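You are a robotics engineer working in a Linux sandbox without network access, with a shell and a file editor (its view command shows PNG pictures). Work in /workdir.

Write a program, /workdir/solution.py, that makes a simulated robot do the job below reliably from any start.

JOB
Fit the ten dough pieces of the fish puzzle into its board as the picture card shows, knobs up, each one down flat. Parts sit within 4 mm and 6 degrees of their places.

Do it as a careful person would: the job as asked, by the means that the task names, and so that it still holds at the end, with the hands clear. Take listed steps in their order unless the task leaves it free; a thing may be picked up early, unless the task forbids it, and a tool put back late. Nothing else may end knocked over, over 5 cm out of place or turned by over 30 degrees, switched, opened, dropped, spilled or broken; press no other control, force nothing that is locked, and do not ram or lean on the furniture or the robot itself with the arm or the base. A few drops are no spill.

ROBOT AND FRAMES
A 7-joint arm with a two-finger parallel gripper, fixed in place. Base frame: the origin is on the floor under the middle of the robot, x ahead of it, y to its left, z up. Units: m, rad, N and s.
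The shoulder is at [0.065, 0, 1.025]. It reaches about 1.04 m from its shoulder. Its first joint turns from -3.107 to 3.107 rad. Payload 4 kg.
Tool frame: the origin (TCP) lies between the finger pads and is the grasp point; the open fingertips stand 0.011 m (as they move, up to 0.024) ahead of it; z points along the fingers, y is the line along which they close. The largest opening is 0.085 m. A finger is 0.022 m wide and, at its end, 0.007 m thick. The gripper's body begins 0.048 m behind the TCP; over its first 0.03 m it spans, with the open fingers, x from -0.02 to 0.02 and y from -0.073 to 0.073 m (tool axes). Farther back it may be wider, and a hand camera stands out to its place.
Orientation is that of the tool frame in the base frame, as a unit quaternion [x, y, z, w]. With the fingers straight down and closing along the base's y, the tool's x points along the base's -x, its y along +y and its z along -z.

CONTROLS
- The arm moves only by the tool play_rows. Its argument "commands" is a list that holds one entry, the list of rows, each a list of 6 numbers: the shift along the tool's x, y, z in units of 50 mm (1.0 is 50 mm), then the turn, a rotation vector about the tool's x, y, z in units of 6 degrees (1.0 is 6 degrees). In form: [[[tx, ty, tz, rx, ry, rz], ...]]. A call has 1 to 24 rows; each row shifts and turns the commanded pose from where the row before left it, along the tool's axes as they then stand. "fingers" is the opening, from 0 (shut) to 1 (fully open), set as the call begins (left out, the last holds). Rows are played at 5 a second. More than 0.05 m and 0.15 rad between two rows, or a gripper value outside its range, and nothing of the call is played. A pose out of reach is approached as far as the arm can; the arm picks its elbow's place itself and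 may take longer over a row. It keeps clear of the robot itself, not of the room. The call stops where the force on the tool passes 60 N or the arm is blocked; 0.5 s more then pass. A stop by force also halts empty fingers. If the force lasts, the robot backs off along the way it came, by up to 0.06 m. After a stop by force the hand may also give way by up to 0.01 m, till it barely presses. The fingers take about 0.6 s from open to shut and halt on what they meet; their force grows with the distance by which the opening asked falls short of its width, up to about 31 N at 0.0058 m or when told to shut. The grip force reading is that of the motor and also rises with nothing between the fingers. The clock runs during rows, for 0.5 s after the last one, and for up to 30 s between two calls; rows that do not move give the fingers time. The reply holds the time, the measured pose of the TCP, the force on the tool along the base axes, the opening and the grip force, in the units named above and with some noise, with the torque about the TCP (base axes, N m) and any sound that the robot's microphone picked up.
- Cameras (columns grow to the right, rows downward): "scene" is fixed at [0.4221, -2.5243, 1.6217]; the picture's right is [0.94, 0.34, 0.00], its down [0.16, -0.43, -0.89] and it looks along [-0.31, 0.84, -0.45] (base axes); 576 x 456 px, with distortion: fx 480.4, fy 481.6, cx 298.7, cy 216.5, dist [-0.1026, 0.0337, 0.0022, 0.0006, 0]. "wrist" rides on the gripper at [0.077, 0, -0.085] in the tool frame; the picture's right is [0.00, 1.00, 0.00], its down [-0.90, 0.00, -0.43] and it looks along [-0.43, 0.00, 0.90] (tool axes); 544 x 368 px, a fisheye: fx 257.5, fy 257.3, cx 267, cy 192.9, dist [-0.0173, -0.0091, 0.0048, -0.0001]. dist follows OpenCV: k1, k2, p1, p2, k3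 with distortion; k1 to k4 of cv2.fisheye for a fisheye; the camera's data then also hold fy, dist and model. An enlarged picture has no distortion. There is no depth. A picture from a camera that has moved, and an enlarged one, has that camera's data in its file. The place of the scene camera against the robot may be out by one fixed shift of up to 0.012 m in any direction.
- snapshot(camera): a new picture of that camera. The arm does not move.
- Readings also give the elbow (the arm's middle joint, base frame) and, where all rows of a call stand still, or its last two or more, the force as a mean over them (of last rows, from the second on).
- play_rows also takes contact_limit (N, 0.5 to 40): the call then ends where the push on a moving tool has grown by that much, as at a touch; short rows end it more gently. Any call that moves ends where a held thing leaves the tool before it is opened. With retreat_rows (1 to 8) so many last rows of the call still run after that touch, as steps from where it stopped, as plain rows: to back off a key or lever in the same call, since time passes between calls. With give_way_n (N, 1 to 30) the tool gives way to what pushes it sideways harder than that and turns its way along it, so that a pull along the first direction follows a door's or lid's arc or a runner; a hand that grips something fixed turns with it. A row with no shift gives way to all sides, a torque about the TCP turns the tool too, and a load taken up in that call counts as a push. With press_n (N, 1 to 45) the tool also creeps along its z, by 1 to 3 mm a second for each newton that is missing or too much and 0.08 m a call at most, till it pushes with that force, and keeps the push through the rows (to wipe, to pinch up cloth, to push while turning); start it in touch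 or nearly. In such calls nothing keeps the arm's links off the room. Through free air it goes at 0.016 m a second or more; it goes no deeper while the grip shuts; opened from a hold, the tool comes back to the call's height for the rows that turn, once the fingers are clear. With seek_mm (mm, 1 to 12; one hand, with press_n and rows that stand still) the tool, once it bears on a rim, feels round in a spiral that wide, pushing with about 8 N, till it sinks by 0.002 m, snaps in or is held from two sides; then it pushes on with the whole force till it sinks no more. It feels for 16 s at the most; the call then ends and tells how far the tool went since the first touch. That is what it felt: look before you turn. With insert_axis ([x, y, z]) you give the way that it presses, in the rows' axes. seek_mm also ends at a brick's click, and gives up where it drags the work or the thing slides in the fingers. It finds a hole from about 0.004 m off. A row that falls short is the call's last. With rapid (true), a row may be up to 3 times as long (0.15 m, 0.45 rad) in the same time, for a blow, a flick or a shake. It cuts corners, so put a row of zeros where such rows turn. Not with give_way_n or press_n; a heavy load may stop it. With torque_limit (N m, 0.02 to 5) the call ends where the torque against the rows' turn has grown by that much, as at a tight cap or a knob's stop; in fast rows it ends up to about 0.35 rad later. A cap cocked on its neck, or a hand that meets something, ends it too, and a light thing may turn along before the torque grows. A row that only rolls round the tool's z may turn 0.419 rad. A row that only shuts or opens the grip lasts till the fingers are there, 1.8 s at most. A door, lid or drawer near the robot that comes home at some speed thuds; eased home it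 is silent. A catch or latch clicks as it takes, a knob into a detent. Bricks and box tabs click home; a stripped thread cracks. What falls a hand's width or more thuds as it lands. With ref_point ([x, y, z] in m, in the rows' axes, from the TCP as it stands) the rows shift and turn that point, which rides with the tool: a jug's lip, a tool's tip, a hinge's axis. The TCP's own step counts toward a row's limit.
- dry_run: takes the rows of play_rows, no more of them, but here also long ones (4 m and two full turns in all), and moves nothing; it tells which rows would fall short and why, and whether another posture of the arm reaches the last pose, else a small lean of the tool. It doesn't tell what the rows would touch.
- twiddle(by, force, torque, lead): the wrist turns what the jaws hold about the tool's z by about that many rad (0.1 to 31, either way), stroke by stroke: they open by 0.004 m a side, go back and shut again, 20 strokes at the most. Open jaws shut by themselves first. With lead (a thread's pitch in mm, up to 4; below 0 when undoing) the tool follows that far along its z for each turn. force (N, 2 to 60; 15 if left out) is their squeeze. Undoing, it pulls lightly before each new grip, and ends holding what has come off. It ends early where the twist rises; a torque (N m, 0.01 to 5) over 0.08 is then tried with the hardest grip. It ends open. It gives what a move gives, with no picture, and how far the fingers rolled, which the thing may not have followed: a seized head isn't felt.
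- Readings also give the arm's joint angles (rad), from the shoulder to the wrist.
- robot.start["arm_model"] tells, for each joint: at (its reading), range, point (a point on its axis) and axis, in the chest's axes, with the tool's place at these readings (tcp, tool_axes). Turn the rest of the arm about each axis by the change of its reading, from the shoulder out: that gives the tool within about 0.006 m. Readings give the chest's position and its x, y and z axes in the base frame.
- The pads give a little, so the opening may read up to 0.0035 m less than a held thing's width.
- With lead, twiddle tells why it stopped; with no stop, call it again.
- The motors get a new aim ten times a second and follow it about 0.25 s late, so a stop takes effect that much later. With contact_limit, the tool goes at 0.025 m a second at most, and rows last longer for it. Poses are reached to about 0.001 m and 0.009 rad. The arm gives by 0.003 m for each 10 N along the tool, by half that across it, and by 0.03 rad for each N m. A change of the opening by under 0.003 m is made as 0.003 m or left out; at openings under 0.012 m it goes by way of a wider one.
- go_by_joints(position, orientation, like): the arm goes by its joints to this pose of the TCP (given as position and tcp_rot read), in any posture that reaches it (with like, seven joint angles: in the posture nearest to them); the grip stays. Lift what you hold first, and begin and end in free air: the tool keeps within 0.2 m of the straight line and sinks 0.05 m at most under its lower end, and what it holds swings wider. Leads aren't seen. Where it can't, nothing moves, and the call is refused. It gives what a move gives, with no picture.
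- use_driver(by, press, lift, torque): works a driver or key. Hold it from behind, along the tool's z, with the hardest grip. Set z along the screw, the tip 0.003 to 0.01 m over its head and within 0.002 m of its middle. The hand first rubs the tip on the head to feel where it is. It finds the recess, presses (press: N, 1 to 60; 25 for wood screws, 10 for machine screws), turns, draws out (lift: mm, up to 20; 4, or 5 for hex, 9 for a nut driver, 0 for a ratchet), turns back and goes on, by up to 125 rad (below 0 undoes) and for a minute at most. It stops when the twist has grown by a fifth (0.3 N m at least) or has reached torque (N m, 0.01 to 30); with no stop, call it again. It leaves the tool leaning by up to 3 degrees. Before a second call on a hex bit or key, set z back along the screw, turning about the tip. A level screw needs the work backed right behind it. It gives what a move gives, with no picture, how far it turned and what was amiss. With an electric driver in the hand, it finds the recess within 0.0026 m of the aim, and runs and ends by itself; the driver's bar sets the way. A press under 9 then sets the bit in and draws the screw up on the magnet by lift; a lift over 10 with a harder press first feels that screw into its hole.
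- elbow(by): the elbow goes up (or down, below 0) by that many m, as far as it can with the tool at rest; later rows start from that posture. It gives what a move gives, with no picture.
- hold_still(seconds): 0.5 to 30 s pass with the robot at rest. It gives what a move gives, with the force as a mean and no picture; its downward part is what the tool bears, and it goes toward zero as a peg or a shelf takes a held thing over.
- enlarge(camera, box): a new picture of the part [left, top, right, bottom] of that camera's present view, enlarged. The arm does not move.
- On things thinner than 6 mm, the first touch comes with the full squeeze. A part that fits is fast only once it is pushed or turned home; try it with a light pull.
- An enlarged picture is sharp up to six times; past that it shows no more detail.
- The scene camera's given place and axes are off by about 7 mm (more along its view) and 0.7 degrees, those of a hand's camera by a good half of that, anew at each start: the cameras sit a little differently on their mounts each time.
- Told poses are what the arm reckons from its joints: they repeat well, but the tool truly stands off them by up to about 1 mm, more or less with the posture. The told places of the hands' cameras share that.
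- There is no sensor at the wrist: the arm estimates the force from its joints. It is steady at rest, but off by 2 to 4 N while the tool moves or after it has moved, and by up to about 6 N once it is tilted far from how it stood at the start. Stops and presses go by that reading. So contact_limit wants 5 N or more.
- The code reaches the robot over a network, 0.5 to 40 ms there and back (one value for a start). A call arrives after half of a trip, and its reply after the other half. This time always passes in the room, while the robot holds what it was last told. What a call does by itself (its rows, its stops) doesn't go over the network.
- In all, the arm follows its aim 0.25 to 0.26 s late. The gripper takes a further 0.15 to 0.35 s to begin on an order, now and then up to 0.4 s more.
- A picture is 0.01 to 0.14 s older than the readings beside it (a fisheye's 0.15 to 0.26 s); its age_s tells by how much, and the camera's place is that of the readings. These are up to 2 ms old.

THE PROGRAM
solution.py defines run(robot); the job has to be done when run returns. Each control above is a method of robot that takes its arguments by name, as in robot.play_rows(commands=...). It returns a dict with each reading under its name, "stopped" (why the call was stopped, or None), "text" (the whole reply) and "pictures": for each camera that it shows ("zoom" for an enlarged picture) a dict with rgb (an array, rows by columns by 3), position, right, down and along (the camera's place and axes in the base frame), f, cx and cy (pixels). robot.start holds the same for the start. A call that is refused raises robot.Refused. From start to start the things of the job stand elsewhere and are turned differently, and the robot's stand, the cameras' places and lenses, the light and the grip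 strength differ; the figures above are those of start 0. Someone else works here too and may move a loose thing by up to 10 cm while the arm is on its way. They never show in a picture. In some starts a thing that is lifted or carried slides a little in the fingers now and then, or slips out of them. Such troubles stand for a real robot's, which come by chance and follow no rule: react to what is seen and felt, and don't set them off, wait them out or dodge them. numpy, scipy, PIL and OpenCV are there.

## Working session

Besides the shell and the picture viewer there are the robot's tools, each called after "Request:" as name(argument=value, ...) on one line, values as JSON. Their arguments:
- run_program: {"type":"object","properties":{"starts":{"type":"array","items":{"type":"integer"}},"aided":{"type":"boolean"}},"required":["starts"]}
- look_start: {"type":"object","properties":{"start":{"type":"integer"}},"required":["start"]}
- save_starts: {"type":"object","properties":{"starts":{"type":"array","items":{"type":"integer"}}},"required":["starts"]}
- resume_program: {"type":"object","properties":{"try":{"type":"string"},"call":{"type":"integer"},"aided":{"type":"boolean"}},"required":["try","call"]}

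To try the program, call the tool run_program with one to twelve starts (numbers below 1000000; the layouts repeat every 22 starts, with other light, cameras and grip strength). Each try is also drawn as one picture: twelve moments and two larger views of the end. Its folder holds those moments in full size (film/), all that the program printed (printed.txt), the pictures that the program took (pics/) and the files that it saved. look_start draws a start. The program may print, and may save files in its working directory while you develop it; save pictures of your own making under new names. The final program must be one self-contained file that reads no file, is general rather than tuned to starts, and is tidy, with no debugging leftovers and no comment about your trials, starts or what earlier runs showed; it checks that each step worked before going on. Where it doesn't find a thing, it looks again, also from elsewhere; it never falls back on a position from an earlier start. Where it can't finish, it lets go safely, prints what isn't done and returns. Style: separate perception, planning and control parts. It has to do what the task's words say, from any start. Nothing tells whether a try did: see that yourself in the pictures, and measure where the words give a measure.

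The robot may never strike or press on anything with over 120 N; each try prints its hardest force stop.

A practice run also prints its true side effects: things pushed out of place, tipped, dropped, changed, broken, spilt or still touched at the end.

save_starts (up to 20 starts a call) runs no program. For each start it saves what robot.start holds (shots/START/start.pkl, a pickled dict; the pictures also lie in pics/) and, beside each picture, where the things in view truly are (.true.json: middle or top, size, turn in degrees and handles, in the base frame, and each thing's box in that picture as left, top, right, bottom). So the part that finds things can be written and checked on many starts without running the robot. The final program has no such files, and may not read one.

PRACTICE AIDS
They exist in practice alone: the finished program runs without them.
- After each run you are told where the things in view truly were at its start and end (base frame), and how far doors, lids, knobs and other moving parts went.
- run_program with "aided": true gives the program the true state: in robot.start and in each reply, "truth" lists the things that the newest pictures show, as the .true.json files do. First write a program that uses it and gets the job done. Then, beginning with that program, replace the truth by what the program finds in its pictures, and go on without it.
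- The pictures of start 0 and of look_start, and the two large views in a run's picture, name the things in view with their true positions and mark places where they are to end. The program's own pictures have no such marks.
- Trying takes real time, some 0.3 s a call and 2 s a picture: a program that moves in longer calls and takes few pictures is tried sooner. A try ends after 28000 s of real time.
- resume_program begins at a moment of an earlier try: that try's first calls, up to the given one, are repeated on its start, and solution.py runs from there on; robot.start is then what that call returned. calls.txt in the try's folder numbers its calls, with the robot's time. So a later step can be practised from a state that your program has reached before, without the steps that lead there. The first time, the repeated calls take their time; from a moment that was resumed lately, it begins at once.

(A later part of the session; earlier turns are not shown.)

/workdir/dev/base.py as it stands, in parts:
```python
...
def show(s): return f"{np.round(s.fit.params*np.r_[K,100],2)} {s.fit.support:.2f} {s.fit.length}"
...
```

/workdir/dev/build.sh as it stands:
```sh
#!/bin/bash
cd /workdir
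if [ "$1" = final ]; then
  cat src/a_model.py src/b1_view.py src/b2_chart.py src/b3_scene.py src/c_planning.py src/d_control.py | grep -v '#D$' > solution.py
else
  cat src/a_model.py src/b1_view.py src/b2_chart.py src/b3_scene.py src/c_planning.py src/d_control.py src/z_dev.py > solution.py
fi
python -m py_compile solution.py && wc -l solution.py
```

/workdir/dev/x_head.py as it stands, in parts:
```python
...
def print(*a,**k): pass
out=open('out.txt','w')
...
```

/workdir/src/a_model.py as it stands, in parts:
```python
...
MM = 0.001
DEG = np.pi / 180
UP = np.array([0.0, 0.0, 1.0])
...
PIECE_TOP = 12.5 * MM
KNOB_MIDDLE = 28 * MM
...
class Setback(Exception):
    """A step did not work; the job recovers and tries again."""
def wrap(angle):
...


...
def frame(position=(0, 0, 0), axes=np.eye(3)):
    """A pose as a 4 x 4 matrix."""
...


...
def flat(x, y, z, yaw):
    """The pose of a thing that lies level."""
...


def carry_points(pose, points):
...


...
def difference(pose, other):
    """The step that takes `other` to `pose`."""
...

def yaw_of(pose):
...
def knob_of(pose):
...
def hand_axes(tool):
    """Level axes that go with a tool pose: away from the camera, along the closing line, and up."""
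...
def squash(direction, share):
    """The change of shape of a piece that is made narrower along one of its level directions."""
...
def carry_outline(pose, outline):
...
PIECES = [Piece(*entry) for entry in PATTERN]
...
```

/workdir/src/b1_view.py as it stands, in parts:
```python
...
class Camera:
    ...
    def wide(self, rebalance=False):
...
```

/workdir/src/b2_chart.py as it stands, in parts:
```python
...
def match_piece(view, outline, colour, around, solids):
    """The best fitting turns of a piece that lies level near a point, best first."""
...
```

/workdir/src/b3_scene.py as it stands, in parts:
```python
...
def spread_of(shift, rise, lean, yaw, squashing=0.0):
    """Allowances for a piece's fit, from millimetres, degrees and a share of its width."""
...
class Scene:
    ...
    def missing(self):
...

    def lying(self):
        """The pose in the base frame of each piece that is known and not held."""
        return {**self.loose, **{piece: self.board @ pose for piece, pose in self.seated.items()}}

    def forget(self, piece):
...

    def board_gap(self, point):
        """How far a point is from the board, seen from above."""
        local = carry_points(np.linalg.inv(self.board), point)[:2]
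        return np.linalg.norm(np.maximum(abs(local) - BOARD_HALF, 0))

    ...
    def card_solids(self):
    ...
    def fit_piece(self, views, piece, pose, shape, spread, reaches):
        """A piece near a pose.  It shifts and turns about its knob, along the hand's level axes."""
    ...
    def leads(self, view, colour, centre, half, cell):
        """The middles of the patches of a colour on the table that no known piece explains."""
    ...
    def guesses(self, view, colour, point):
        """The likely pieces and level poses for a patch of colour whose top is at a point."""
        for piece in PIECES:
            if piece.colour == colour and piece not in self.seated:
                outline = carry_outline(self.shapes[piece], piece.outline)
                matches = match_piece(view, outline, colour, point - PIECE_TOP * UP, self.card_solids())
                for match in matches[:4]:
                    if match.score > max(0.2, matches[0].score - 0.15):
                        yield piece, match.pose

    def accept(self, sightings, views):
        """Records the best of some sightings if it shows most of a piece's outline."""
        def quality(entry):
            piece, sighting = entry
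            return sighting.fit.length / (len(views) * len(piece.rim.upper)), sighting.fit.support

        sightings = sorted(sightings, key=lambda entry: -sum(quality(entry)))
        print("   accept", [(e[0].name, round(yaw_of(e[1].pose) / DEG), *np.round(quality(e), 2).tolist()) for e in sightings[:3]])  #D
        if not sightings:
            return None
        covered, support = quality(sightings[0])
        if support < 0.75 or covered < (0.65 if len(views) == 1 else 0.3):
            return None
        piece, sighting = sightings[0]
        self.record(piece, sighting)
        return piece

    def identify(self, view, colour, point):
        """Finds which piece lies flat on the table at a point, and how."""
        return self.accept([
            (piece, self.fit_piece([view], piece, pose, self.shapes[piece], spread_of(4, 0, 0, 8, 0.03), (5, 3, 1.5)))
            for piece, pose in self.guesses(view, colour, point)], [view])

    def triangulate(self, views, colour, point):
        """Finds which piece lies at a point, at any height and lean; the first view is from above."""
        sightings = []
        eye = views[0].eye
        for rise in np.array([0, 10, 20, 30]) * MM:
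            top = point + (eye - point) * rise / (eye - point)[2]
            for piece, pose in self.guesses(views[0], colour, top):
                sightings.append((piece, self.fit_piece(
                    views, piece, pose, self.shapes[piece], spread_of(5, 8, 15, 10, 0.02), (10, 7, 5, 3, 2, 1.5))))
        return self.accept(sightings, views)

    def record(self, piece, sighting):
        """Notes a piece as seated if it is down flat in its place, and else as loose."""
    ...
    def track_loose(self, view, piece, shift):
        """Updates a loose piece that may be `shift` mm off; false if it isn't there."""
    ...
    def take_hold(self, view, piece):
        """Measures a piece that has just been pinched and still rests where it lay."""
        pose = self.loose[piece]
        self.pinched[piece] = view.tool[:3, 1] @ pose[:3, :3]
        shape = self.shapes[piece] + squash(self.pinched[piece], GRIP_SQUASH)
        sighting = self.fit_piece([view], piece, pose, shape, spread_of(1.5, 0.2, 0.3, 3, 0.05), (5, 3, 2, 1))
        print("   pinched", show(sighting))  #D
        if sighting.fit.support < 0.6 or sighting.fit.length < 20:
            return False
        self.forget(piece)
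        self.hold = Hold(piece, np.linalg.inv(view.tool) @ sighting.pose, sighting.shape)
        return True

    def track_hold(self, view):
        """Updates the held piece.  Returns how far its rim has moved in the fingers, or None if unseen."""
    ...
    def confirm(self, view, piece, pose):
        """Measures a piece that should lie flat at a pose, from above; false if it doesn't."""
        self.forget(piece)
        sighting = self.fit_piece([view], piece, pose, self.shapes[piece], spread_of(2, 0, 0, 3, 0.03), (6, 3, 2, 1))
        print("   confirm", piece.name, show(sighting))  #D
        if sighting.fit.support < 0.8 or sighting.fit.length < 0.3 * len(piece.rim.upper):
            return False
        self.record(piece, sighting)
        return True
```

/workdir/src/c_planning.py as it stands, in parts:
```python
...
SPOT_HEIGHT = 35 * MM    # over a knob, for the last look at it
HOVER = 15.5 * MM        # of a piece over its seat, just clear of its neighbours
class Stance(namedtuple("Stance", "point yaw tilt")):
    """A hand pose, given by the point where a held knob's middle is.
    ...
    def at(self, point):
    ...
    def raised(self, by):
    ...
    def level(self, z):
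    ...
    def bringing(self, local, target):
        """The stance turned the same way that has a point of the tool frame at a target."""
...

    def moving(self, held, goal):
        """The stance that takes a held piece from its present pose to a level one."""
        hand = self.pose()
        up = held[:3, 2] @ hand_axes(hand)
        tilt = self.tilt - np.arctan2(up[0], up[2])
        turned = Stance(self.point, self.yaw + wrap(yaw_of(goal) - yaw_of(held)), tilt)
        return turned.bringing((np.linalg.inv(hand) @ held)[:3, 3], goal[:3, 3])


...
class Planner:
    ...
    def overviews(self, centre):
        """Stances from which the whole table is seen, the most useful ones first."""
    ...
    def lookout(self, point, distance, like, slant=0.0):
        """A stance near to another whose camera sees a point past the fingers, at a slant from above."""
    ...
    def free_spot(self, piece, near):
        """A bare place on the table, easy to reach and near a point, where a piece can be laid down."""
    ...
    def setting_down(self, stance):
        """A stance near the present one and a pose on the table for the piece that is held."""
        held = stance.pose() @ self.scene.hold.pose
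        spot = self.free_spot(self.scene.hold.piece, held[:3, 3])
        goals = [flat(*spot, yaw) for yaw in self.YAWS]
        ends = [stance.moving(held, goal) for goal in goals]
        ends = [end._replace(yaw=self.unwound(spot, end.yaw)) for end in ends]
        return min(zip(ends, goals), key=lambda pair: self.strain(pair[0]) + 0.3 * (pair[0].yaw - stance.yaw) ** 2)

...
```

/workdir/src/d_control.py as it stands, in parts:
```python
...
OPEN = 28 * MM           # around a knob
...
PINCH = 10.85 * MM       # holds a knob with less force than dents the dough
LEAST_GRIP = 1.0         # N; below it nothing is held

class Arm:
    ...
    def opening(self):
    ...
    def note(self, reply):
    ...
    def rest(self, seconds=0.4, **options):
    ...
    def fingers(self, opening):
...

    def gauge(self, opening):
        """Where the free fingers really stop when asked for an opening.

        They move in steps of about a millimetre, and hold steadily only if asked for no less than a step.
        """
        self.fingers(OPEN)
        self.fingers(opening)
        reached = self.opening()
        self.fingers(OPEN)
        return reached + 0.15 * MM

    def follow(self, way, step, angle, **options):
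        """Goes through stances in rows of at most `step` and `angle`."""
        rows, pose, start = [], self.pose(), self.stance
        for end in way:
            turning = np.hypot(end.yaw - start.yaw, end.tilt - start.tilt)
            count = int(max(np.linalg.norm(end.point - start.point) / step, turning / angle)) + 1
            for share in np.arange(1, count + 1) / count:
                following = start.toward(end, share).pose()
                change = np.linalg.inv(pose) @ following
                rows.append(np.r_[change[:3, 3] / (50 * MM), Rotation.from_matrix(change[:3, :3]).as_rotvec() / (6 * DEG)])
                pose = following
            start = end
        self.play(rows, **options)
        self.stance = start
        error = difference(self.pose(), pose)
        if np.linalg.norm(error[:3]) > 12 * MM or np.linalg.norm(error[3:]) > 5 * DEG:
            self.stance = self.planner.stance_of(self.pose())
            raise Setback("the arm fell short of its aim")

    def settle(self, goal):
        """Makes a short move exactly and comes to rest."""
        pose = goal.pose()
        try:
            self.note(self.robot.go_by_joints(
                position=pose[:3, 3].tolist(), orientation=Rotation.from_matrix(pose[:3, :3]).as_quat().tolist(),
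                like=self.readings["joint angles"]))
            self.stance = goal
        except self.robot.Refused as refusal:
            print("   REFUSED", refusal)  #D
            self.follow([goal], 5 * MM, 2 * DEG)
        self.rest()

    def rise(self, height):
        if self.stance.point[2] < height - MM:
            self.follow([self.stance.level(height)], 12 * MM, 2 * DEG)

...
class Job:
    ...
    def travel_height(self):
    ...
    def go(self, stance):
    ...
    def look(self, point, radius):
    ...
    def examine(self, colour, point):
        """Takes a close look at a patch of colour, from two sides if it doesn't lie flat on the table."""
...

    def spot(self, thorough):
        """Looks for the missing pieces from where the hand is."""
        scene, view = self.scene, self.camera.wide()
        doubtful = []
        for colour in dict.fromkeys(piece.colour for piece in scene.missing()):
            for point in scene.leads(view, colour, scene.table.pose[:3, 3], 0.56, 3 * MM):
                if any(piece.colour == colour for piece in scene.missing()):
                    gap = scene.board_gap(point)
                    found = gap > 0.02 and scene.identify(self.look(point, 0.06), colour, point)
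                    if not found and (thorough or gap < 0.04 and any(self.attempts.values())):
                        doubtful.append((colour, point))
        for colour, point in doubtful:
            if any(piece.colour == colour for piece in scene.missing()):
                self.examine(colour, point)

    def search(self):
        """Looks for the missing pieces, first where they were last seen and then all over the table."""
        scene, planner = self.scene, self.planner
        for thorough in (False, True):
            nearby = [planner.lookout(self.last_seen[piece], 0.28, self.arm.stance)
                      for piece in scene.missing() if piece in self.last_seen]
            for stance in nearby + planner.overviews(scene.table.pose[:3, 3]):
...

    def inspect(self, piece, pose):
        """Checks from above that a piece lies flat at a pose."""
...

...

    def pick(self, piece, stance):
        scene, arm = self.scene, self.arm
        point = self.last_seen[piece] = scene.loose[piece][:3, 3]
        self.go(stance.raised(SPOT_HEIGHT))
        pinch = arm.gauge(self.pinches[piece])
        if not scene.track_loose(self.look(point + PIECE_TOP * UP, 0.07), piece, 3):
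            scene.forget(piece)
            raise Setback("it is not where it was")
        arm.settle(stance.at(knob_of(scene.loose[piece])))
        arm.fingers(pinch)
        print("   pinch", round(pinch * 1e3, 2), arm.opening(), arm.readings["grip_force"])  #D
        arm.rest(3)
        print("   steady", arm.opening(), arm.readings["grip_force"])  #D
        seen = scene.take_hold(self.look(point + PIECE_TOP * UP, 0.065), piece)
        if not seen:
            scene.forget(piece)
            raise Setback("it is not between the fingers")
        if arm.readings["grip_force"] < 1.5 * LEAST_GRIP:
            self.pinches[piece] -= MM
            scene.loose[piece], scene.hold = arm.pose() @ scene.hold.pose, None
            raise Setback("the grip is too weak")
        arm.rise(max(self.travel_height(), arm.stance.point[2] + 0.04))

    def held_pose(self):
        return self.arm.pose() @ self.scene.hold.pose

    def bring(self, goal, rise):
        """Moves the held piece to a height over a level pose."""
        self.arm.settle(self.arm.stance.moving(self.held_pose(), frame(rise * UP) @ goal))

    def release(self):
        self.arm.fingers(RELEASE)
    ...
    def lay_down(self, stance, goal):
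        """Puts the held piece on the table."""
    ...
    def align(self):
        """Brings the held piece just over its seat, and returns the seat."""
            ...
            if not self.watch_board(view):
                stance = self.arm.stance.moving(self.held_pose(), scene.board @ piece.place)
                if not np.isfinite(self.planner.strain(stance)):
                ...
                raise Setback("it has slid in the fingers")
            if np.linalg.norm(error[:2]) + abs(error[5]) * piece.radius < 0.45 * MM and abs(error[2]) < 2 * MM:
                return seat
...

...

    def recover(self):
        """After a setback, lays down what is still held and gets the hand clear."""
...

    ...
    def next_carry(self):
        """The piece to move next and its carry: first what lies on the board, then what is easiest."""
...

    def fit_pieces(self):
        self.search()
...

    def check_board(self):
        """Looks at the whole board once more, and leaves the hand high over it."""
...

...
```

View /tmp/a.png

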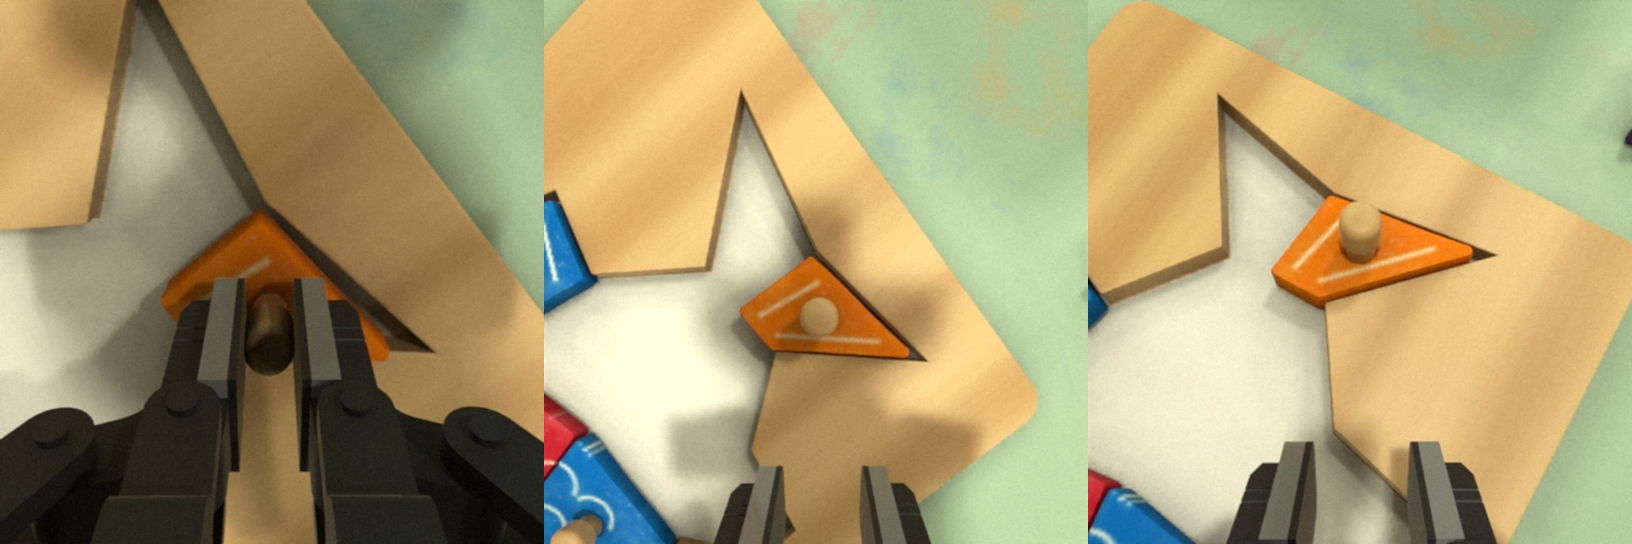

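```bash
cd /workdir; python - <<'EOF'
import re
def sub(path, old, new, count=1):
    s=open(path).read()
    assert s.count(old)>=1, (path, old[:60])
    assert count!=1 or s.count(old)==1, ('multi', old[:60])
    open(path,'w').write(s.replace(old,new))
P='src/b3_scene.py'
sub(P,'''    def board_gap(self, point):''','''    def forms(self, piece):
        """The shapes that a piece may have: as last seen, or dented by its last grip."""
        dents = (0, 0.08, 0.16) if self.pinched[piece].any() else (0,)
        return [self.shapes[piece] + squash(self.pinched[piece], dent) for dent in dents]

    def board_gap(self, point):''')
sub(P,'''        """The likely pieces and level poses for a patch of colour whose top is at a point."""
        for piece in PIECES:
            if piece.colour == colour and piece not in self.seated:
                outline = carry_outline(self.shapes[piece], piece.outline)
                matches = match_piece(view, outline, colour, point - PIECE_TOP * UP, self.card_solids())
                for match in matches[:4]:
                    if match.score > max(0.2, matches[0].score - 0.15):
                        yield piece, match.pose
''','''        """The likely pieces, level poses and shapes for a patch of colour whose top is at a point."""
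        for piece in PIECES:
            if piece.colour == colour and piece not in self.seated:
                for shape in self.forms(piece):
                    outline = carry_outline(shape, piece.outline)
                    matches = match_piece(view, outline, colour, point - PIECE_TOP * UP, self.card_solids())
                    for match in matches[:4]:
                        if match.score > max(0.2, matches[0].score - 0.15):
                            yield piece, match.pose, shape
''')
sub(P,'''        """Records the best of some sightings if it shows most of a piece's outline."""''',
'''        """Records the best of some sightings if it shows most of an outline and has no close rival."""''')
sub(P,'''        covered, support = quality(sightings[0])
        if support < 0.75 or covered < (0.65 if len(views) == 1 else 0.3):
            return None
        piece, sighting = sightings[0]
        self.record(piece, sighting)
''','''        piece, sighting = sightings[0]
        covered, support = quality(sightings[0])
        rivals = [sum(quality((other, rival))) for other, rival in sightings
                  if other is not piece or abs(difference(rival.pose, sighting.pose)[5]) > 20 * DEG]
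        if support < 0.75 or covered < (0.65 if len(views) == 1 else 0.3):
            return None
        if max(rivals, default=0) > covered + support - 0.15:
            return None
        self.record(piece, sighting)
''')
sub(P,'''            (piece, self.fit_piece([view], piece, pose, self.shapes[piece], spread_of(4, 0, 0, 8, 0.03), (5, 3, 1.5)))
            for piece, pose in self.guesses(view, colour, point)], [view])''','''            (piece, self.fit_piece([view], piece, pose, shape, spread_of(4, 0, 0, 8, 0.04), (5, 3, 1.5)))
            for piece, pose, shape in self.guesses(view, colour, point)], [view])''')
sub(P,'''            for piece, pose in self.guesses(views[0], colour, top):
                sightings.append((piece, self.fit_piece(
                    views, piece, pose, self.shapes[piece], spread_of(5, 8, 15, 10, 0.02), (10, 7, 5, 3, 2, 1.5))))''',
'''            for piece, pose, shape in self.guesses(views[0], colour, top):
                sightings.append((piece, self.fit_piece(
                    views, piece, pose, shape, spread_of(5, 8, 15, 10, 0.03), (10, 7, 5, 3, 2, 1.5))))''')
sub(P,'''        pose = self.loose[piece]
        self.pinched[piece] = view.tool[:3, 1] @ pose[:3, :3]
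        shape =''','''        pose = self.loose[piece]
        shape =''')
sub(P,'''        sighting = self.fit_piece([view], piece, pose, self.shapes[piece], spread_of(2, 0, 0, 3, 0.03), (6, 3, 2, 1))
        print("   confirm", piece.name, show(sighting))  #D
        if sighting.fit.support < 0.8 or sighting.fit.length < 0.3 * len(piece.rim.upper):
            return False
        self.record(piece, sighting)
        return True''','''        for shape in self.forms(piece):
            sighting = self.fit_piece([view], piece, pose, shape, spread_of(2, 0, 0, 3, 0.04), (6, 3, 2, 1))
            print("   confirm", piece.name, show(sighting))  #D
            if sighting.fit.support > 0.8 and sighting.fit.length > 0.3 * len(piece.rim.upper):
                self.record(piece, sighting)
                return True
        return False''')

P='src/c_planning.py'
sub(P,'''    def moving(self, held, goal):
        """The stance that takes a held piece from its present pose to a level one."""
        hand = self.pose()
        up = held[:3, 2] @ hand_axes(hand)
        tilt = self.tilt - np.arctan2(up[0], up[2])
        turned = Stance(self.point, self.yaw + wrap(yaw_of(goal) - yaw_of(held)), tilt)
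        return turned.bringing((np.linalg.inv(hand) @ held)[:3, 3], goal[:3, 3])
''','''    def moving(self, hold, goal):
        """The nearest stance that has a held piece at a level pose."""
        held = self.pose() @ hold.pose
        up = held[:3, 2] @ hand_axes(self.pose())
        tilt = self.tilt - np.arctan2(up[0], up[2])
        turned = Stance(self.point, self.yaw + wrap(yaw_of(goal) - yaw_of(held)), tilt)
        return turned.bringing(hold.pose[:3, 3], goal[:3, 3])
''')
sub(P,'''        held = stance.pose() @ self.scene.hold.pose
        spot = self.free_spot(self.scene.hold.piece, held[:3, 3])
        goals = [flat(*spot, yaw) for yaw in self.YAWS]
        ends = [stance.moving(held, goal) for goal in goals]''','''        spot = self.free_spot(self.scene.hold.piece, stance.point)
        goals = [flat(*spot, yaw) for yaw in self.YAWS]
        ends = [stance.moving(self.scene.hold, goal) for goal in goals]''')

P='src/d_control.py'
s=open(P).read()
a=s.index('    def gauge(self'); b=s.index('    def follow(self')
s=s[:a]+'''    def stop_at(self, opening):
        """Where the free fingers stop when asked for an opening."""
        self.fingers(opening)
        reached = self.opening()
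        self.fingers(OPEN)
        return reached

    def gauge(self, opening):
        """The widest opening to ask for that shuts the free fingers as far as a given one.

        They move in steps, and squeeze hard to make up for stopping well short of what was asked.
        """
        self.fingers(OPEN)
        reached = self.stop_at(opening)
        for more in FINGER_STEP / np.array([2, 4, 8]):
            if self.stop_at(opening + more) < reached + FINGER_STEP / 2:
                opening += more
        return opening

'''+s[b:]
a=s.index('    def settle(self'); b=s.index('    def rise(self')
s=s[:a]+'''    def settle(self, goal, within=np.inf):
        """Makes a short move and comes to rest; repeats it while it ends farther off than `within`."""
        pose = goal.pose()
        for _ in range(5):
            try:
                self.note(self.robot.go_by_joints(
                    position=pose[:3, 3].tolist(), orientation=Rotation.from_matrix(pose[:3, :3]).as_quat().tolist(),
                    like=self.readings["joint angles"]))
                self.stance = goal
            except self.robot.Refused as refusal:
                print("   REFUSED", refusal)  #D
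                self.follow([goal], 5 * MM, 2 * DEG)
            self.rest()
            underside = goal.point - KNOB_MIDDLE * UP
            miss = carry_points(self.pose() @ np.linalg.inv(pose), underside) - underside
            if within < 1: print("   settle", np.round(miss * 1e3, 2))  #D
            if np.linalg.norm(miss[:2]) < within:
                return

'''+s[b:]
s=s.replace('LEAST_GRIP =','FINGER_STEP = 1.12 * MM\nLEAST_GRIP =')
a=s.index('    def spot(self'); b=s.index('    def inspect(self')
s=s[:a]+'''    def spot(self, wanted):
        """Looks for some pieces from where the hand is.  Returns the patches of colour that stay unclear."""
        scene, view = self.scene, self.camera.wide()
        unclear = []
        for colour in dict.fromkeys(piece.colour for piece in wanted):
            for point in scene.leads(view, colour, scene.table.pose[:3, 3], 0.56, 3 * MM):
                if scene.lacks(colour) and not (
                        scene.board_gap(point) > 0.02 and scene.identify(self.look(point, 0.06), colour, point)):
                    unclear.append((colour, point))
        return unclear

    def search(self, pieces):
        """Looks for missing pieces, first where they were last seen and then all over the table."""
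        scene, planner = self.scene, self.planner
        nearby = [planner.lookout(self.last_seen[piece], 0.28, self.arm.stance)
                  for piece in pieces if piece in self.last_seen]
        examined = []
        for number, stance in enumerate(nearby + planner.overviews(scene.table.pose[:3, 3])):
            wanted = [piece for piece in pieces if piece in scene.missing()]
            if not wanted:
                return
            self.go(stance)
            unclear = self.spot(wanted)
            for colour, point in unclear if nearby or number > 1 else []:
                if scene.lacks(colour) and sum(np.linalg.norm(point - other) < 0.03 for other in examined) < 2:
                    examined.append(point)
                    self.examine(colour, point)

'''+s[b:]
a=s.index('    def pick(self'); b=s.index('    def held_pose(self')
s=s[:a]+'''    def pick(self, piece, stance):
        """Pinches a piece's knob, measures how it sits in the fingers, and lifts it."""
        scene, arm = self.scene, self.arm
        point = self.last_seen[piece] = scene.loose[piece][:3, 3]
        self.go(stance.raised(SPOT_HEIGHT))
        pinch = arm.gauge(self.pinches[piece])
        if not scene.track_loose(self.look(point + PIECE_TOP * UP, 0.07), piece, 3):
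            scene.forget(piece)
            raise Setback("it is not where it was")
        pose = scene.loose[piece]
        arm.settle(stance.at(knob_of(pose)), 0.6 * MM)
        scene.pinched[piece] = arm.pose()[:3, 1] @ pose[:3, :3]
        try:
            arm.fingers(pinch)
            print("   pinch", round(pinch * 1e3, 2), arm.opening(), arm.readings["grip_force"])  #D
            arm.rest(CREEP_TIME)
            print("   steady", arm.opening(), arm.readings["grip_force"])  #D
            if arm.readings["grip_force"] < 1.5 * LEAST_GRIP:
                self.pinches[piece] -= MM
                raise Setback("the grip is too weak")
            if not scene.take_hold(self.look(point + PIECE_TOP * UP, 0.065), piece):
                raise Setback("it is not between the fingers")
        except Setback as setback:
            print(f"The {piece.name}: {setback}.")
            self.release()
            self.inspect(piece, pose)
            return False
        arm.rise(max(self.travel_height(), arm.stance.point[2] + 0.04))
        return True

'''+s[b:]
s=s.replace('LEAST_GRIP =','CREEP_TIME = 3.0         # s; so long the dough gives between the fingers\nLEAST_GRIP =')
s=s.replace('''    def bring(self, goal, rise):
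        """Moves the held piece to a height over a level pose."""
        self.arm.settle(self.arm.stance.moving(self.held_pose(), frame(rise * UP) @ goal))
''','''    def bring(self, goal, rise, within=np.inf):
        """Moves the held piece to a height over a level pose."""
        self.arm.settle(self.arm.stance.moving(self.scene.hold, frame(rise * UP) @ goal), within)
''')
s=s.replace("self.arm.stance.moving(self.held_pose(), scene.board @ piece.place)","self.arm.stance.moving(scene.hold, scene.board @ piece.place)")
a=s.index('            if np.linalg.norm(error[:2]) + abs(error[5]) * piece.radius < 0.45'); b=s.index('    def recover(self')
s=s[:a]+'''            miss = np.linalg.norm(error[:2]) + abs(error[5]) * piece.radius + abs(error[2]) / 4
            if miss > 0.6 * MM:
                self.bring(seat, HOVER, 0.35 * MM)
            if miss < 1.5 * MM:
                return seat
        raise Setback("it does not come to rest over its seat")

    def seat(self, stance):
        """Lowers the held piece into its seat, and lifts it again if it catches on an edge."""
        scene, arm, piece = self.scene, self.arm, self.scene.hold.piece
        self.go(stance.level(self.travel_height()))
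        for _ in range(3):
            seat = self.align()
            over = arm.stance
            self.bring(seat, 5.5 * MM)
            moved = scene.track_hold(self.look(seat[:3, 3] + PIECE_TOP * UP, 0.065))
            print("   half down", moved, arm.readings["grip_force"], arm.readings["force"])  #D
            if moved is None or moved < 2 * MM:
                self.bring(seat, 0.3 * MM, 0.35 * MM)
                print("   floor", np.round(difference(self.held_pose(), seat) * K, 2), np.round(difference(np.linalg.inv(scene.board) @ self.held_pose(), piece.place) * K, 2)[[0, 1, 5]], np.round(np.linalg.inv(arm.pose())[:3] @ np.r_[knob_of(self.held_pose()), 1] * 1e3, 2))  #D
                self.release()
                self.inspect(piece, seat)
                return
            arm.settle(over.raised(8 * MM))
        raise Setback("it catches on an edge")

'''+s[b:]
a=s.index('    def fit_pieces(self'); b=s.index('    def check_board(self')
s=s[:a]+'''    def move(self, piece, carry):
        grip = carry.start.yaw - yaw_of(self.scene.loose[piece])
        if not self.pick(piece, carry.start):
            return
        if carry.stopover is None:
            self.shunned[piece].append(grip)
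            self.seat(carry.end)
        else:
            self.lay_down(carry.end, carry.stopover)

    def fit_pieces(self):
        """Carries pieces until all that can be found are seated."""
        self.search(self.scene.missing())
        while True:
            piece, carry = self.next_carry()
            if piece is None:
                return
            self.attempts[piece] += 1
            print("CARRY", piece.name, round(carry.cost, 1), round(carry.start.tilt / DEG), carry.stopover is not None, "t", self.arm.readings["t"])  #D
            try:
                self.move(piece, carry)
            except Setback as setback:
                print(f"The {piece.name}: {setback}.")
                self.recover()
            self.search([piece])

'''+s[b:]
open(P,'w').write(s)
sub('src/b3_scene.py','''    def lying(self):''','''    def lacks(self, colour):
        return any(piece.colour == colour for piece in self.missing())

    def lying(self):''')
sub(P,'''        nearby = [planner.lookout(self.last_seen[piece], 0.28, self.arm.stance)
                  for piece in pieces if piece in self.last_seen]''','''        nearby = [planner.lookout(self.last_seen[piece], 0.28, self.arm.stance)
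                  for piece in scene.missing() if piece in pieces and piece in self.last_seen]''')
EOF
dev/build.sh
```

```text
1691 solution.py
```

Request:
run_program(starts=[1,2,3], aided=true)

```text
start 1: the program ran to its end; ended at 851 s after 825 calls; force stops 0; side effects: none; picture: runs/034_start1/film.png
truly, at the start (base frame, m): puzzle board middle [0.439, 0.486, 0.738], turned -40.0 degrees; puzzle piece middle [0.577, 0.261, 0.747], turned 6.0 degrees; puzzle piece middle [0.248, 0.331, 0.747], turned 46.0 degrees; puzzle piece middle [0.665, 0.348, 0.747], turned 70.0 degrees; puzzle piece middle [0.43, 0.788, 0.747], turned 71.0 degrees; puzzle piece middle [0.353, 0.295, 0.747], turned 100.0 degrees; puzzle piece middle [0.184, 0.41, 0.747], turned -125.0 degrees; puzzle piece middle [0.467, 0.114, 0.747], turned -101.0 degrees; puzzle piece middle [0.155, 0.551, 0.747], turned -84.0 degrees; puzzle piece middle [0.614, 0.137, 0.747], turned -8.0 degrees; puzzle piece middle [0.105, 0.485, 0.747], turned -139.0 degrees
truly, at the end (base frame, m): puzzle board middle [0.439, 0.486, 0.738], turned -40.0 degrees; puzzle piece middle [0.368, 0.547, 0.755], turned -40.0 degrees; puzzle piece middle [0.425, 0.536, 0.755], turned -40.0 degrees; puzzle piece middle [0.39, 0.494, 0.755], turned -40.0 degrees; puzzle piece middle [0.463, 0.502, 0.755], turned -40.0 degrees; puzzle piece middle [0.429, 0.462, 0.755], turned -39.0 degrees; puzzle piece middle [0.479, 0.456, 0.755], turned -40.0 degrees; puzzle piece middle [0.533, 0.443, 0.755], turned -40.0 degrees; puzzle piece middle [0.494, 0.403, 0.755], turned -41.0 degrees; puzzle piece middle [0.497, 0.533, 0.755], turned -40.0 degrees; puzzle piece middle [0.401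, 0.429, 0.755], turned -39.0 degrees; picture card middle [0.628, 0.641, 0.858], turned -43.0 degrees
truly, parts that move: mini oven door turns from 0 (shut) to 88 (open) degrees: -0 at the start, -0 to -0 on the way, -0 at the end
The yellow head: the arm stopped: stopped in row 18: the held thing left the tool; the commanded pose is now the measured one.
The yellow head: the arm stopped: stopped in row 9: the held thing left the tool; the commanded pose is now the measured one.
All ten pieces are down flat in their places.
calls 825 pics 122 real 336 attempts [4, 1, 1, 3, 1, 1, 1, 1, 1, 1]
worst offset [1.89 1.66]

start 2: the program ran to its end; ended at 1034 s after 960 calls; force stops 0; side effects: none; picture: runs/034_start2/film.png
truly, at the start (base frame, m): puzzle board middle [0.529, 0.396, 0.738], turned -45.0 degrees; puzzle piece middle [0.875, 0.388, 0.747], turned 4.0 degrees; puzzle piece middle [0.35, 0.307, 0.747], turned 23.0 degrees; puzzle piece middle [0.617, 0.046, 0.747], turned 63.0 degrees; puzzle piece middle [0.315, 0.521, 0.747], turned -139.0 degrees; puzzle piece middle [0.654, 0.213, 0.747], turned 73.0 degrees; puzzle piece middle [0.319, 0.658, 0.747], turned -100.0 degrees; puzzle piece middle [0.495, 0.159, 0.747], turned 127.0 degrees; puzzle piece middle [0.258, 0.431, 0.747], turned 109.0 degrees; puzzle piece middle [0.788, 0.274, 0.747], turned -100.0 degrees; puzzle piece middle [0.152, 0.495, 0.747], turned -107.0 degrees
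truly, at the end (base frame, m): puzzle board middle [0.529, 0.396, 0.738], turned -45.0 degrees; puzzle piece middle [0.462, 0.462, 0.755], turned -45.0 degrees; puzzle piece middle [0.519, 0.447, 0.755], turned -45.0 degrees; puzzle piece middle [0.48, 0.409, 0.755], turned -44.0 degrees; puzzle piece middle [0.553, 0.412, 0.755], turned -43.0 degrees; puzzle piece middle [0.516, 0.374, 0.755], turned -44.0 degrees; puzzle piece middle [0.566, 0.363, 0.755], turned -43.0 degrees; puzzle piece middle [0.617, 0.345, 0.755], turned -45.0 degrees; puzzle piece middle [0.577, 0.308, 0.755], turned -45.0 degrees; puzzle piece middle [0.588, 0.438, 0.755], turned -44.0 degrees; puzzle piece middle [0.486, 0.343, 0.755], turned -44.0 degrees; picture card middle [0.723, 0.616, 0.858], turned -53.0 degrees
The green rear: the arm stopped: stopped in row 20: the held thing left the tool; the commanded pose is now the measured one.
The orange upper middle: the arm stopped: stopped in row 6: the held thing left the tool; the commanded pose is now the measured one.
The orange upper middle: the arm stopped: stopped in row 4: the held thing left the tool; the commanded pose is now the measured one.
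The orange upper middle: the arm stopped: stopped in row 3: the held thing left the tool; the commanded pose is now the measured one.
The green rear: it does not come to rest over its seat.
The yellow head: the arm stopped: stopped in row 8: the held thing left the tool; the commanded pose is now the measured one.
All ten pieces are down flat in their places.
calls 960 pics 151 real 413 attempts [3, 1, 1, 4, 1, 6, 1, 1, 1, 1]
worst offset [1.15 1.47]

start 3: the program ran to its end; ended at 852 s after 778 calls; force stops 0; side effects: fish head is still touched; picture: runs/034_start3/film.png
truly, at the start (base frame, m): puzzle board middle [0.448, 0.428, 0.738], turned -43.0 degrees; puzzle piece middle [0.683, 0.2, 0.747], turned 110.0 degrees; puzzle piece middle [0.205, 0.418, 0.747], turned 116.0 degrees; puzzle piece middle [0.544, 0.109, 0.747], turned -32.0 degrees; puzzle piece middle [0.219, 0.738, 0.747], turned -114.0 degrees; puzzle piece middle [0.374, 0.223, 0.747], turned 7.0 degrees; puzzle piece middle [0.182, 0.619, 0.747], turned -59.0 degrees; puzzle piece middle [0.718, 0.426, 0.747], turned -52.0 degrees; puzzle piece middle [0.25, 0.516, 0.747], turned -53.0 degrees; puzzle piece middle [0.557, 0.234, 0.747], turned 68.0 degrees; puzzle piece middle [0.112, 0.442, 0.747], turned 22.0 degrees
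truly, at the end (base frame, m): puzzle board middle [0.448, 0.428, 0.738], turned -43.0 degrees; puzzle piece middle [0.411, 0.385, 0.871], turned -132.0 degrees; puzzle piece middle [0.205, 0.418, 0.747], turned 116.0 degrees; puzzle piece middle [0.399, 0.438, 0.755], turned -43.0 degrees; puzzle piece middle [0.516, 0.185, 0.747], turned 108.0 degrees; puzzle piece middle [0.374, 0.223, 0.747], turned 7.0 degrees; puzzle piece middle [0.487, 0.395, 0.755], turned -44.0 degrees; puzzle piece middle [0.718, 0.426, 0.747], turned -52.0 degrees; puzzle piece middle [0.5, 0.341, 0.755], turned -43.0 degrees; puzzle piece middle [0.54, 0.279, 0.747], turned 53.0 degrees; puzzle piece middle [0.407, 0.373, 0.755], turned -43.0 degrees; picture card middle [0.557, 0.673, 0.858], turned -45.0 degrees
truly, parts that move: top drawer slides from 0 (shut) to 475 (open) mm: 0 at the start, 0 to 0 on the way, 0 at the end; mini oven door turns from 0 (shut) to 88 (open) degrees: -0 at the start, -0 to -0 on the way, -0 at the end
rt of its aim.
While recovering, the arm fell short of its aim.
While recovering, the arm fell short of its aim.
The blue top fin: the arm fell short of its aim.
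While recovering, the arm fell short of its aim.
While recovering, the arm fell short of its aim.
While recovering, the arm fell short of its aim.
The blue top fin: the arm fell short of its aim.
While recovering, the arm fell short of its aim.
While recovering, the arm fell short of its aim.
While recovering, the arm fell short of its aim.
The blue top fin: the arm fell short of its aim.
While recovering, the arm fell short of its aim.
While recovering, the arm fell short of its aim.
While recovering, the arm fell short of its aim.
The blue top fin: the arm fell short of its aim.
While recovering, the arm fell short of its aim.
While recovering, the arm fell short of its aim.
While recovering, the arm fell short of its aim.
The red belly fin: the arm fell short of its aim.
While recovering, the arm fell short of its aim.
While recovering, the arm fell short of its aim.
While recovering, the arm fell short of its aim.
The red belly fin: the arm fell short of its aim.
While recovering, the arm fell short of its aim.
While recovering, the arm fell short of its aim.
While recovering, the arm fell short of its aim.
The red belly fin: the arm fell short of its aim.
While recovering, the arm fell short of its aim.
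While recovering, the arm fell short of its aim.
While recovering, the arm fell short of its aim.
The red belly fin: the arm fell short of its aim.
While recovering, the arm fell short of its aim.
While recovering, the arm fell short of its aim.
While recovering, the arm fell short of its aim.
The red belly fin: the arm fell short of its aim.
While recovering, the arm fell short of its aim.
While recovering, the arm fell short of its aim.
While recovering, the arm fell short of its aim.
The red belly fin: the arm fell short of its aim.
While recovering, the arm fell short of its aim.
While recovering, the arm fell short of its aim.
While recovering, the arm fell short of its aim.
The red belly fin: the arm fell short of its aim.
While recovering, the arm fell short of its aim.
While recovering, the arm fell short of its aim.
While recovering, the arm fell short of its aim.
Not in place: yellow head, red upper front, orange upper middle, pink lower middle, purple upper tail, blue top fin, red belly fin.
calls 778 pics 90 real 386 attempts [2, 8, 1, 8, 8, 1, 8, 1, 8, 8]
worst offset [0.61 0.97]
```

```bash
cd /workdir; cat > dev/brief.sh <<'EOF'
#!/bin/bash
# brief log of a run: carries, grips, setbacks
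grep -v -E "^ +(pic|travel|board|neighbour|settle|cal |accept|held|loose|pinched|align|half down|floor)" runs/$1/out.txt | sed -e 's/the arm stopped: stopped in //; s/; the commanded pose is now the measured one//' | awk '{ if ($1=="pinch"||$1=="steady") printf " |%s", substr($0,3); else if ($1=="confirm") printf " |c %s %s", $(NF-1), $NF; else printf "\n%s", $0 }' | uniq -c | cut -c7-190 | head -${2:-60}
EOF
chmod +x dev/brief.sh; for s in 1 2; do dev/brief.sh 034_start$s; done;  dev/brief.sh 034_start3 22
```

```text
1 
1    find board 0.86 0.98 568
1    mount [-6.11 -1.33 -0.69 -0.02 -0.06  0.35] [0.439 0.486 0.73 ] 0.47
1 CARRY yellow head 0.4 8 False t 51.8 | pinch 11.13 0.0128 6.6 | steady 0.0121 3.7
1 The yellow head: row 18: the held thing left the tool.
1 CARRY yellow head 5.0 16 True t 92.0 | pinch 11.13 0.0128 6.2 | steady 0.0121 3.6 |c 0.99 169
1 CARRY red belly fin 0.4 16 False t 136.3 | pinch 10.99 0.0123 4.6 | steady 0.0121 3.9 |c 0.99 111
1 CARRY blue lower front 0.5 16 False t 189.0 | pinch 10.99 0.0123 6.6 | steady 0.0121 3.8 |c 0.97 150
1 CARRY red upper front 0.7 16 False t 245.4 | pinch 10.99 0.0123 5.5 | steady 0.0121 3.7 |c 0.94 135
1 CARRY orange lower tail 0.7 8 False t 294.7 | pinch 10.99 0.0123 5.9 | steady 0.0121 3.5 |c 0.97 124
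1 CARRY pink lower middle 1.0 8 False t 356.4 | pinch 10.99 0.0128 6.9 | steady 0.0121 4.6
1    slid [1.35 0.11 0.22 0.09 3.15 0.8  0.99] 0.81 72
1    slid [-0.66  0.04  0.43 -0.47 -1.03  0.16  0.79] 0.81 72 |c 0.89 95
1 CARRY purple upper tail 1.2 16 False t 403.9 | pinch 10.99 0.0128 5.6 | steady 0.0121 3.7 |c 0.92 116
1 CARRY green rear 1.4 0 False t 460.6 | pinch 10.99 0.0128 6.0 | steady 0.0121 3.5 |c 0.93 110
1 CARRY yellow head 1.5 16 False t 516.9 | pinch 10.99 0.0132 4.8
1 The yellow head: row 9: the held thing left the tool. |c 0.99 169
1 CARRY yellow head 1.5 16 False t 548.8 | pinch 11.55 0.0128 4.7 | steady 0.0123 3.0 |c 0.96 165
1 CARRY blue top fin 1.6 8 False t 593.6 | pinch 11.41 0.0128 5.2 | steady 0.0121 3.1 |c 0.98 121
1 CARRY orange upper middle 8.7 32 False t 643.7 | pinch 11.27 0.0123 5.6 | steady 0.0121 3.4
1    ROUTE cost 38.6 |c 0.89 25 |c 0.35 24 |c 0.00 0
1 CARRY orange upper middle 5.1 16 True t 725.8 | pinch 11.13 0.0123 5.4 | steady 0.0121 2.9 |c 0.87 127
1 CARRY orange upper middle 0.1 16 False t 769.4 | pinch 10.99 0.0128 7.1 | steady 0.0121 3.8
1    slid [-0.58 -0.01 -0.01  0.11 -1.89  0.16 -0.09] 0.69 53 |c 1.00 36 |c 0.92 72 |c 0.94 66 |c 0.81 96 |c 0.69 73 |c 0.70 74 |c 0.54 77 |c 0.87 60 |c 0.88 43 |c 0.83 54 |c 0.88 61 |
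1    find board 0.68 0.69 184 |c 0.78 111 |c 0.77 110 |c 0.78 111 |c 0.86 117
1 All ten pieces are down flat in their places.
1 
1    find board 0.84 0.97 567
1    mount [ 2.52 -0.98 -3.39  0.01  0.32 -0.09] [0.528 0.396 0.73 ] 0.48
1 CARRY green rear 0.1 16 False t 43.4 | pinch 11.69 0.0128 4.6 | steady 0.0124 2.7
1 The green rear: row 20: the held thing left the tool.
1 CARRY green rear 5.2 16 True t 89.6 | pinch 11.69 0.0128 4.6 | steady 0.012 2.9
1    slid [-1.17  0.   -4.66  0.65  2.93 -6.56 -1.22] 0.92 85 |c 0.88 144
1 CARRY blue top fin 0.2 24 False t 132.7 | pinch 11.27 0.0124 5.5 | steady 0.012 3.1 |c 0.99 123
1 CARRY pink lower middle 0.5 16 False t 191.4 | pinch 11.13 0.0128 6.2 | steady 0.012 3.7 |c 0.83 124
1 CARRY red upper front 0.5 16 False t 250.4 | pinch 10.99 0.0124 5.5 | steady 0.012 2.7 |c 0.93 133
1 CARRY red belly fin 0.8 8 False t 295.3 | pinch 10.85 0.0124 5.7 | steady 0.012 4.1 |c 0.94 68
1 CARRY orange upper middle 0.8 16 False t 338.0 | pinch 10.85 0.0124 5.7 | steady 0.012 4.3
1 The orange upper middle: row 6: the held thing left the tool.
1 CARRY orange lower tail 1.1 16 False t 372.0 | pinch 10.85 0.0124 6.5 | steady 0.0116 4.3 |c 0.83 106
1 CARRY blue lower front 1.1 16 False t 427.4 | pinch 10.85 0.012 5.9 | steady 0.0116 4.7 |c 0.94 145
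1 CARRY orange upper middle 1.1 8 False t 482.2 | pinch 10.85 0.0124 9.4
1 The orange upper middle: row 4: the held thing left the tool. |c 0.87 127
1 CARRY orange upper middle 1.1 8 False t 510.9 | pinch 11.69 0.0108 32.8
1 The orange upper middle: row 3: the held thing left the tool. |c 0.87 127
1 CARRY orange upper middle 1.1 8 False t 537.0 | pinch 11.27 0.0116 2.3 | steady 0.0112 1.9
1    slid [ 1.07 -0.04  0.04  0.59  3.27  0.02  0.24] 0.76 68
1    slid [-0.   -0.04 -0.09  0.33  0.32 -0.34  0.26] 0.74 66
1    slid [-2.03 -0.    1.48  1.02 -2.14  1.04 -0.33] 0.83 44
1    slid [ 1.94 -0.09 -1.12 -0.78  2.31 -0.81  0.49] 0.73 65
1    slid [ 0.04 -0.07  0.26  0.01  0.43  0.02  0.2 ] 0.75 67 |c 0.89 108
1 CARRY green rear 1.6 16 False t 602.1 | pinch 11.55 0.0124 4.6 | steady 0.012 3.1 |c 0.77 102 |c 0.77 102 |c 0.77 103
1 CARRY green rear 5.2 16 True t 651.7 | pinch 11.27 0.0128 6.3 | steady 0.012 3.4
1    slid [ 1.81  0.04 -1.35  0.74  2.44  1.13  0.7 ] 1.00 115 |c 0.89 145
1 CARRY purple upper tail 1.6 16 False t 694.2 | pinch 11.13 0.0124 4.9 | steady 0.012 3.5 |c 0.98 123
1 CARRY green rear 1.6 16 False t 759.3 | pinch 10.99 0.0124 8.8 | steady 0.0116 5.0
1    find board 0.5 0.96 162
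1    find board 0.58 0.93 194
2    find board 0.59 0.94 196
1    find board 0.58 0.94 195
1    find board 0.59 0.94 197
1 The green rear: it does not come to rest over its seat. |c 0.94 154
1 CARRY green rear 1.2 16 False t 837.8 | pinch 11.55 0.0128 5.6 | steady 0.012 2.9 |c 0.90 141
1 CARRY yellow head 8.5 40 True t 889.7 | pinch 11.27 0.0128 9.9
1 The yellow head: row 8: the held thing left the tool. |c 0.98 168
1 CARRY yellow head 8.6 40 True t 918.6 | pinch 10.99 0.0116 3.2 | steady 0.0108 1.7
1    slid [0. 0. 0. 0. 0. 0. 0.] 0.00 0 |c 0.00 0 |c 0.00 0 |c 0.00 0
1 CARRY yellow head 0.0 16 False t 968.1 | pinch 10.99 0.0116 4.0 | steady 0.0112 2.3
1    slid [ 0.76 -0.03 -0.85 -1.47  0.48  1.49 -0.11] 0.92 109 |c 0.95 148 |c 0.84 83 |c 0.90 135 |c 1.00 62 |c 0.96 67 |c 0.94 63 |c 0.94 99 |c 0.72 71 |c 0.79 79 |c 0.76 76 |c 0.99 6
1 All ten pieces are down flat in their places.
1 
1    find board 0.86 0.94 530
1    mount [ 0.89  4.19 12.67 -0.02 -0.04  0.08] [0.448 0.428 0.73 ] 0.76
1 CARRY green rear 0.0 16 False t 52.5 | pinch 11.27 0.0131 4.5 | steady 0.0123 2.4 |c 1.00 163
1 CARRY red belly fin 0.4 16 False t 101.0 | pinch 11.55 0.0127 3.2 | steady 0.0123 2.3 |c 0.99 111
1 CARRY blue top fin 0.4 16 False t 147.3 | pinch 11.69 0.0127 4.5
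1 The blue top fin: row 8: the held thing left the tool. |c 0.88 109
1 CARRY blue top fin 0.4 16 False t 175.3
1 The blue top fin: row 1: the held thing left the tool. |c 0.90 111
1 CARRY blue top fin 0.4 16 False t 200.2 | pinch 11.13 0.012 2.1 | steady 0.0116 1.2
1 The blue top fin: the grip is too weak. |c 0.89 110
1 CARRY blue top fin 0.4 16 False t 227.8 | pinch 10.83 0.0116 2.1 | steady 0.0112 1.7
1 The blue top fin: row 7: the held thing left the tool.
1 CARRY orange lower tail 0.5 16 False t 268.2
1    ROUTE cost 31.4 | pinch 11.83 0.0131 5.0 | steady 0.0123 2.1 |c 0.73 92 |c 0.68 86 |c 0.66 84
1 CARRY purple upper tail 0.5 24 False t 335.6
1 The purple upper tail: the arm fell short of its aim.
1 CARRY purple upper tail 0.5 24 False t 348.7
1 The purple upper tail: the arm fell short of its aim.
1 CARRY purple upper tail 0.5 24 False t 353.9
1 The purple upper tail: the arm fell short of its aim.
1 CARRY purple upper tail 0.5 24 False t 359.1
```

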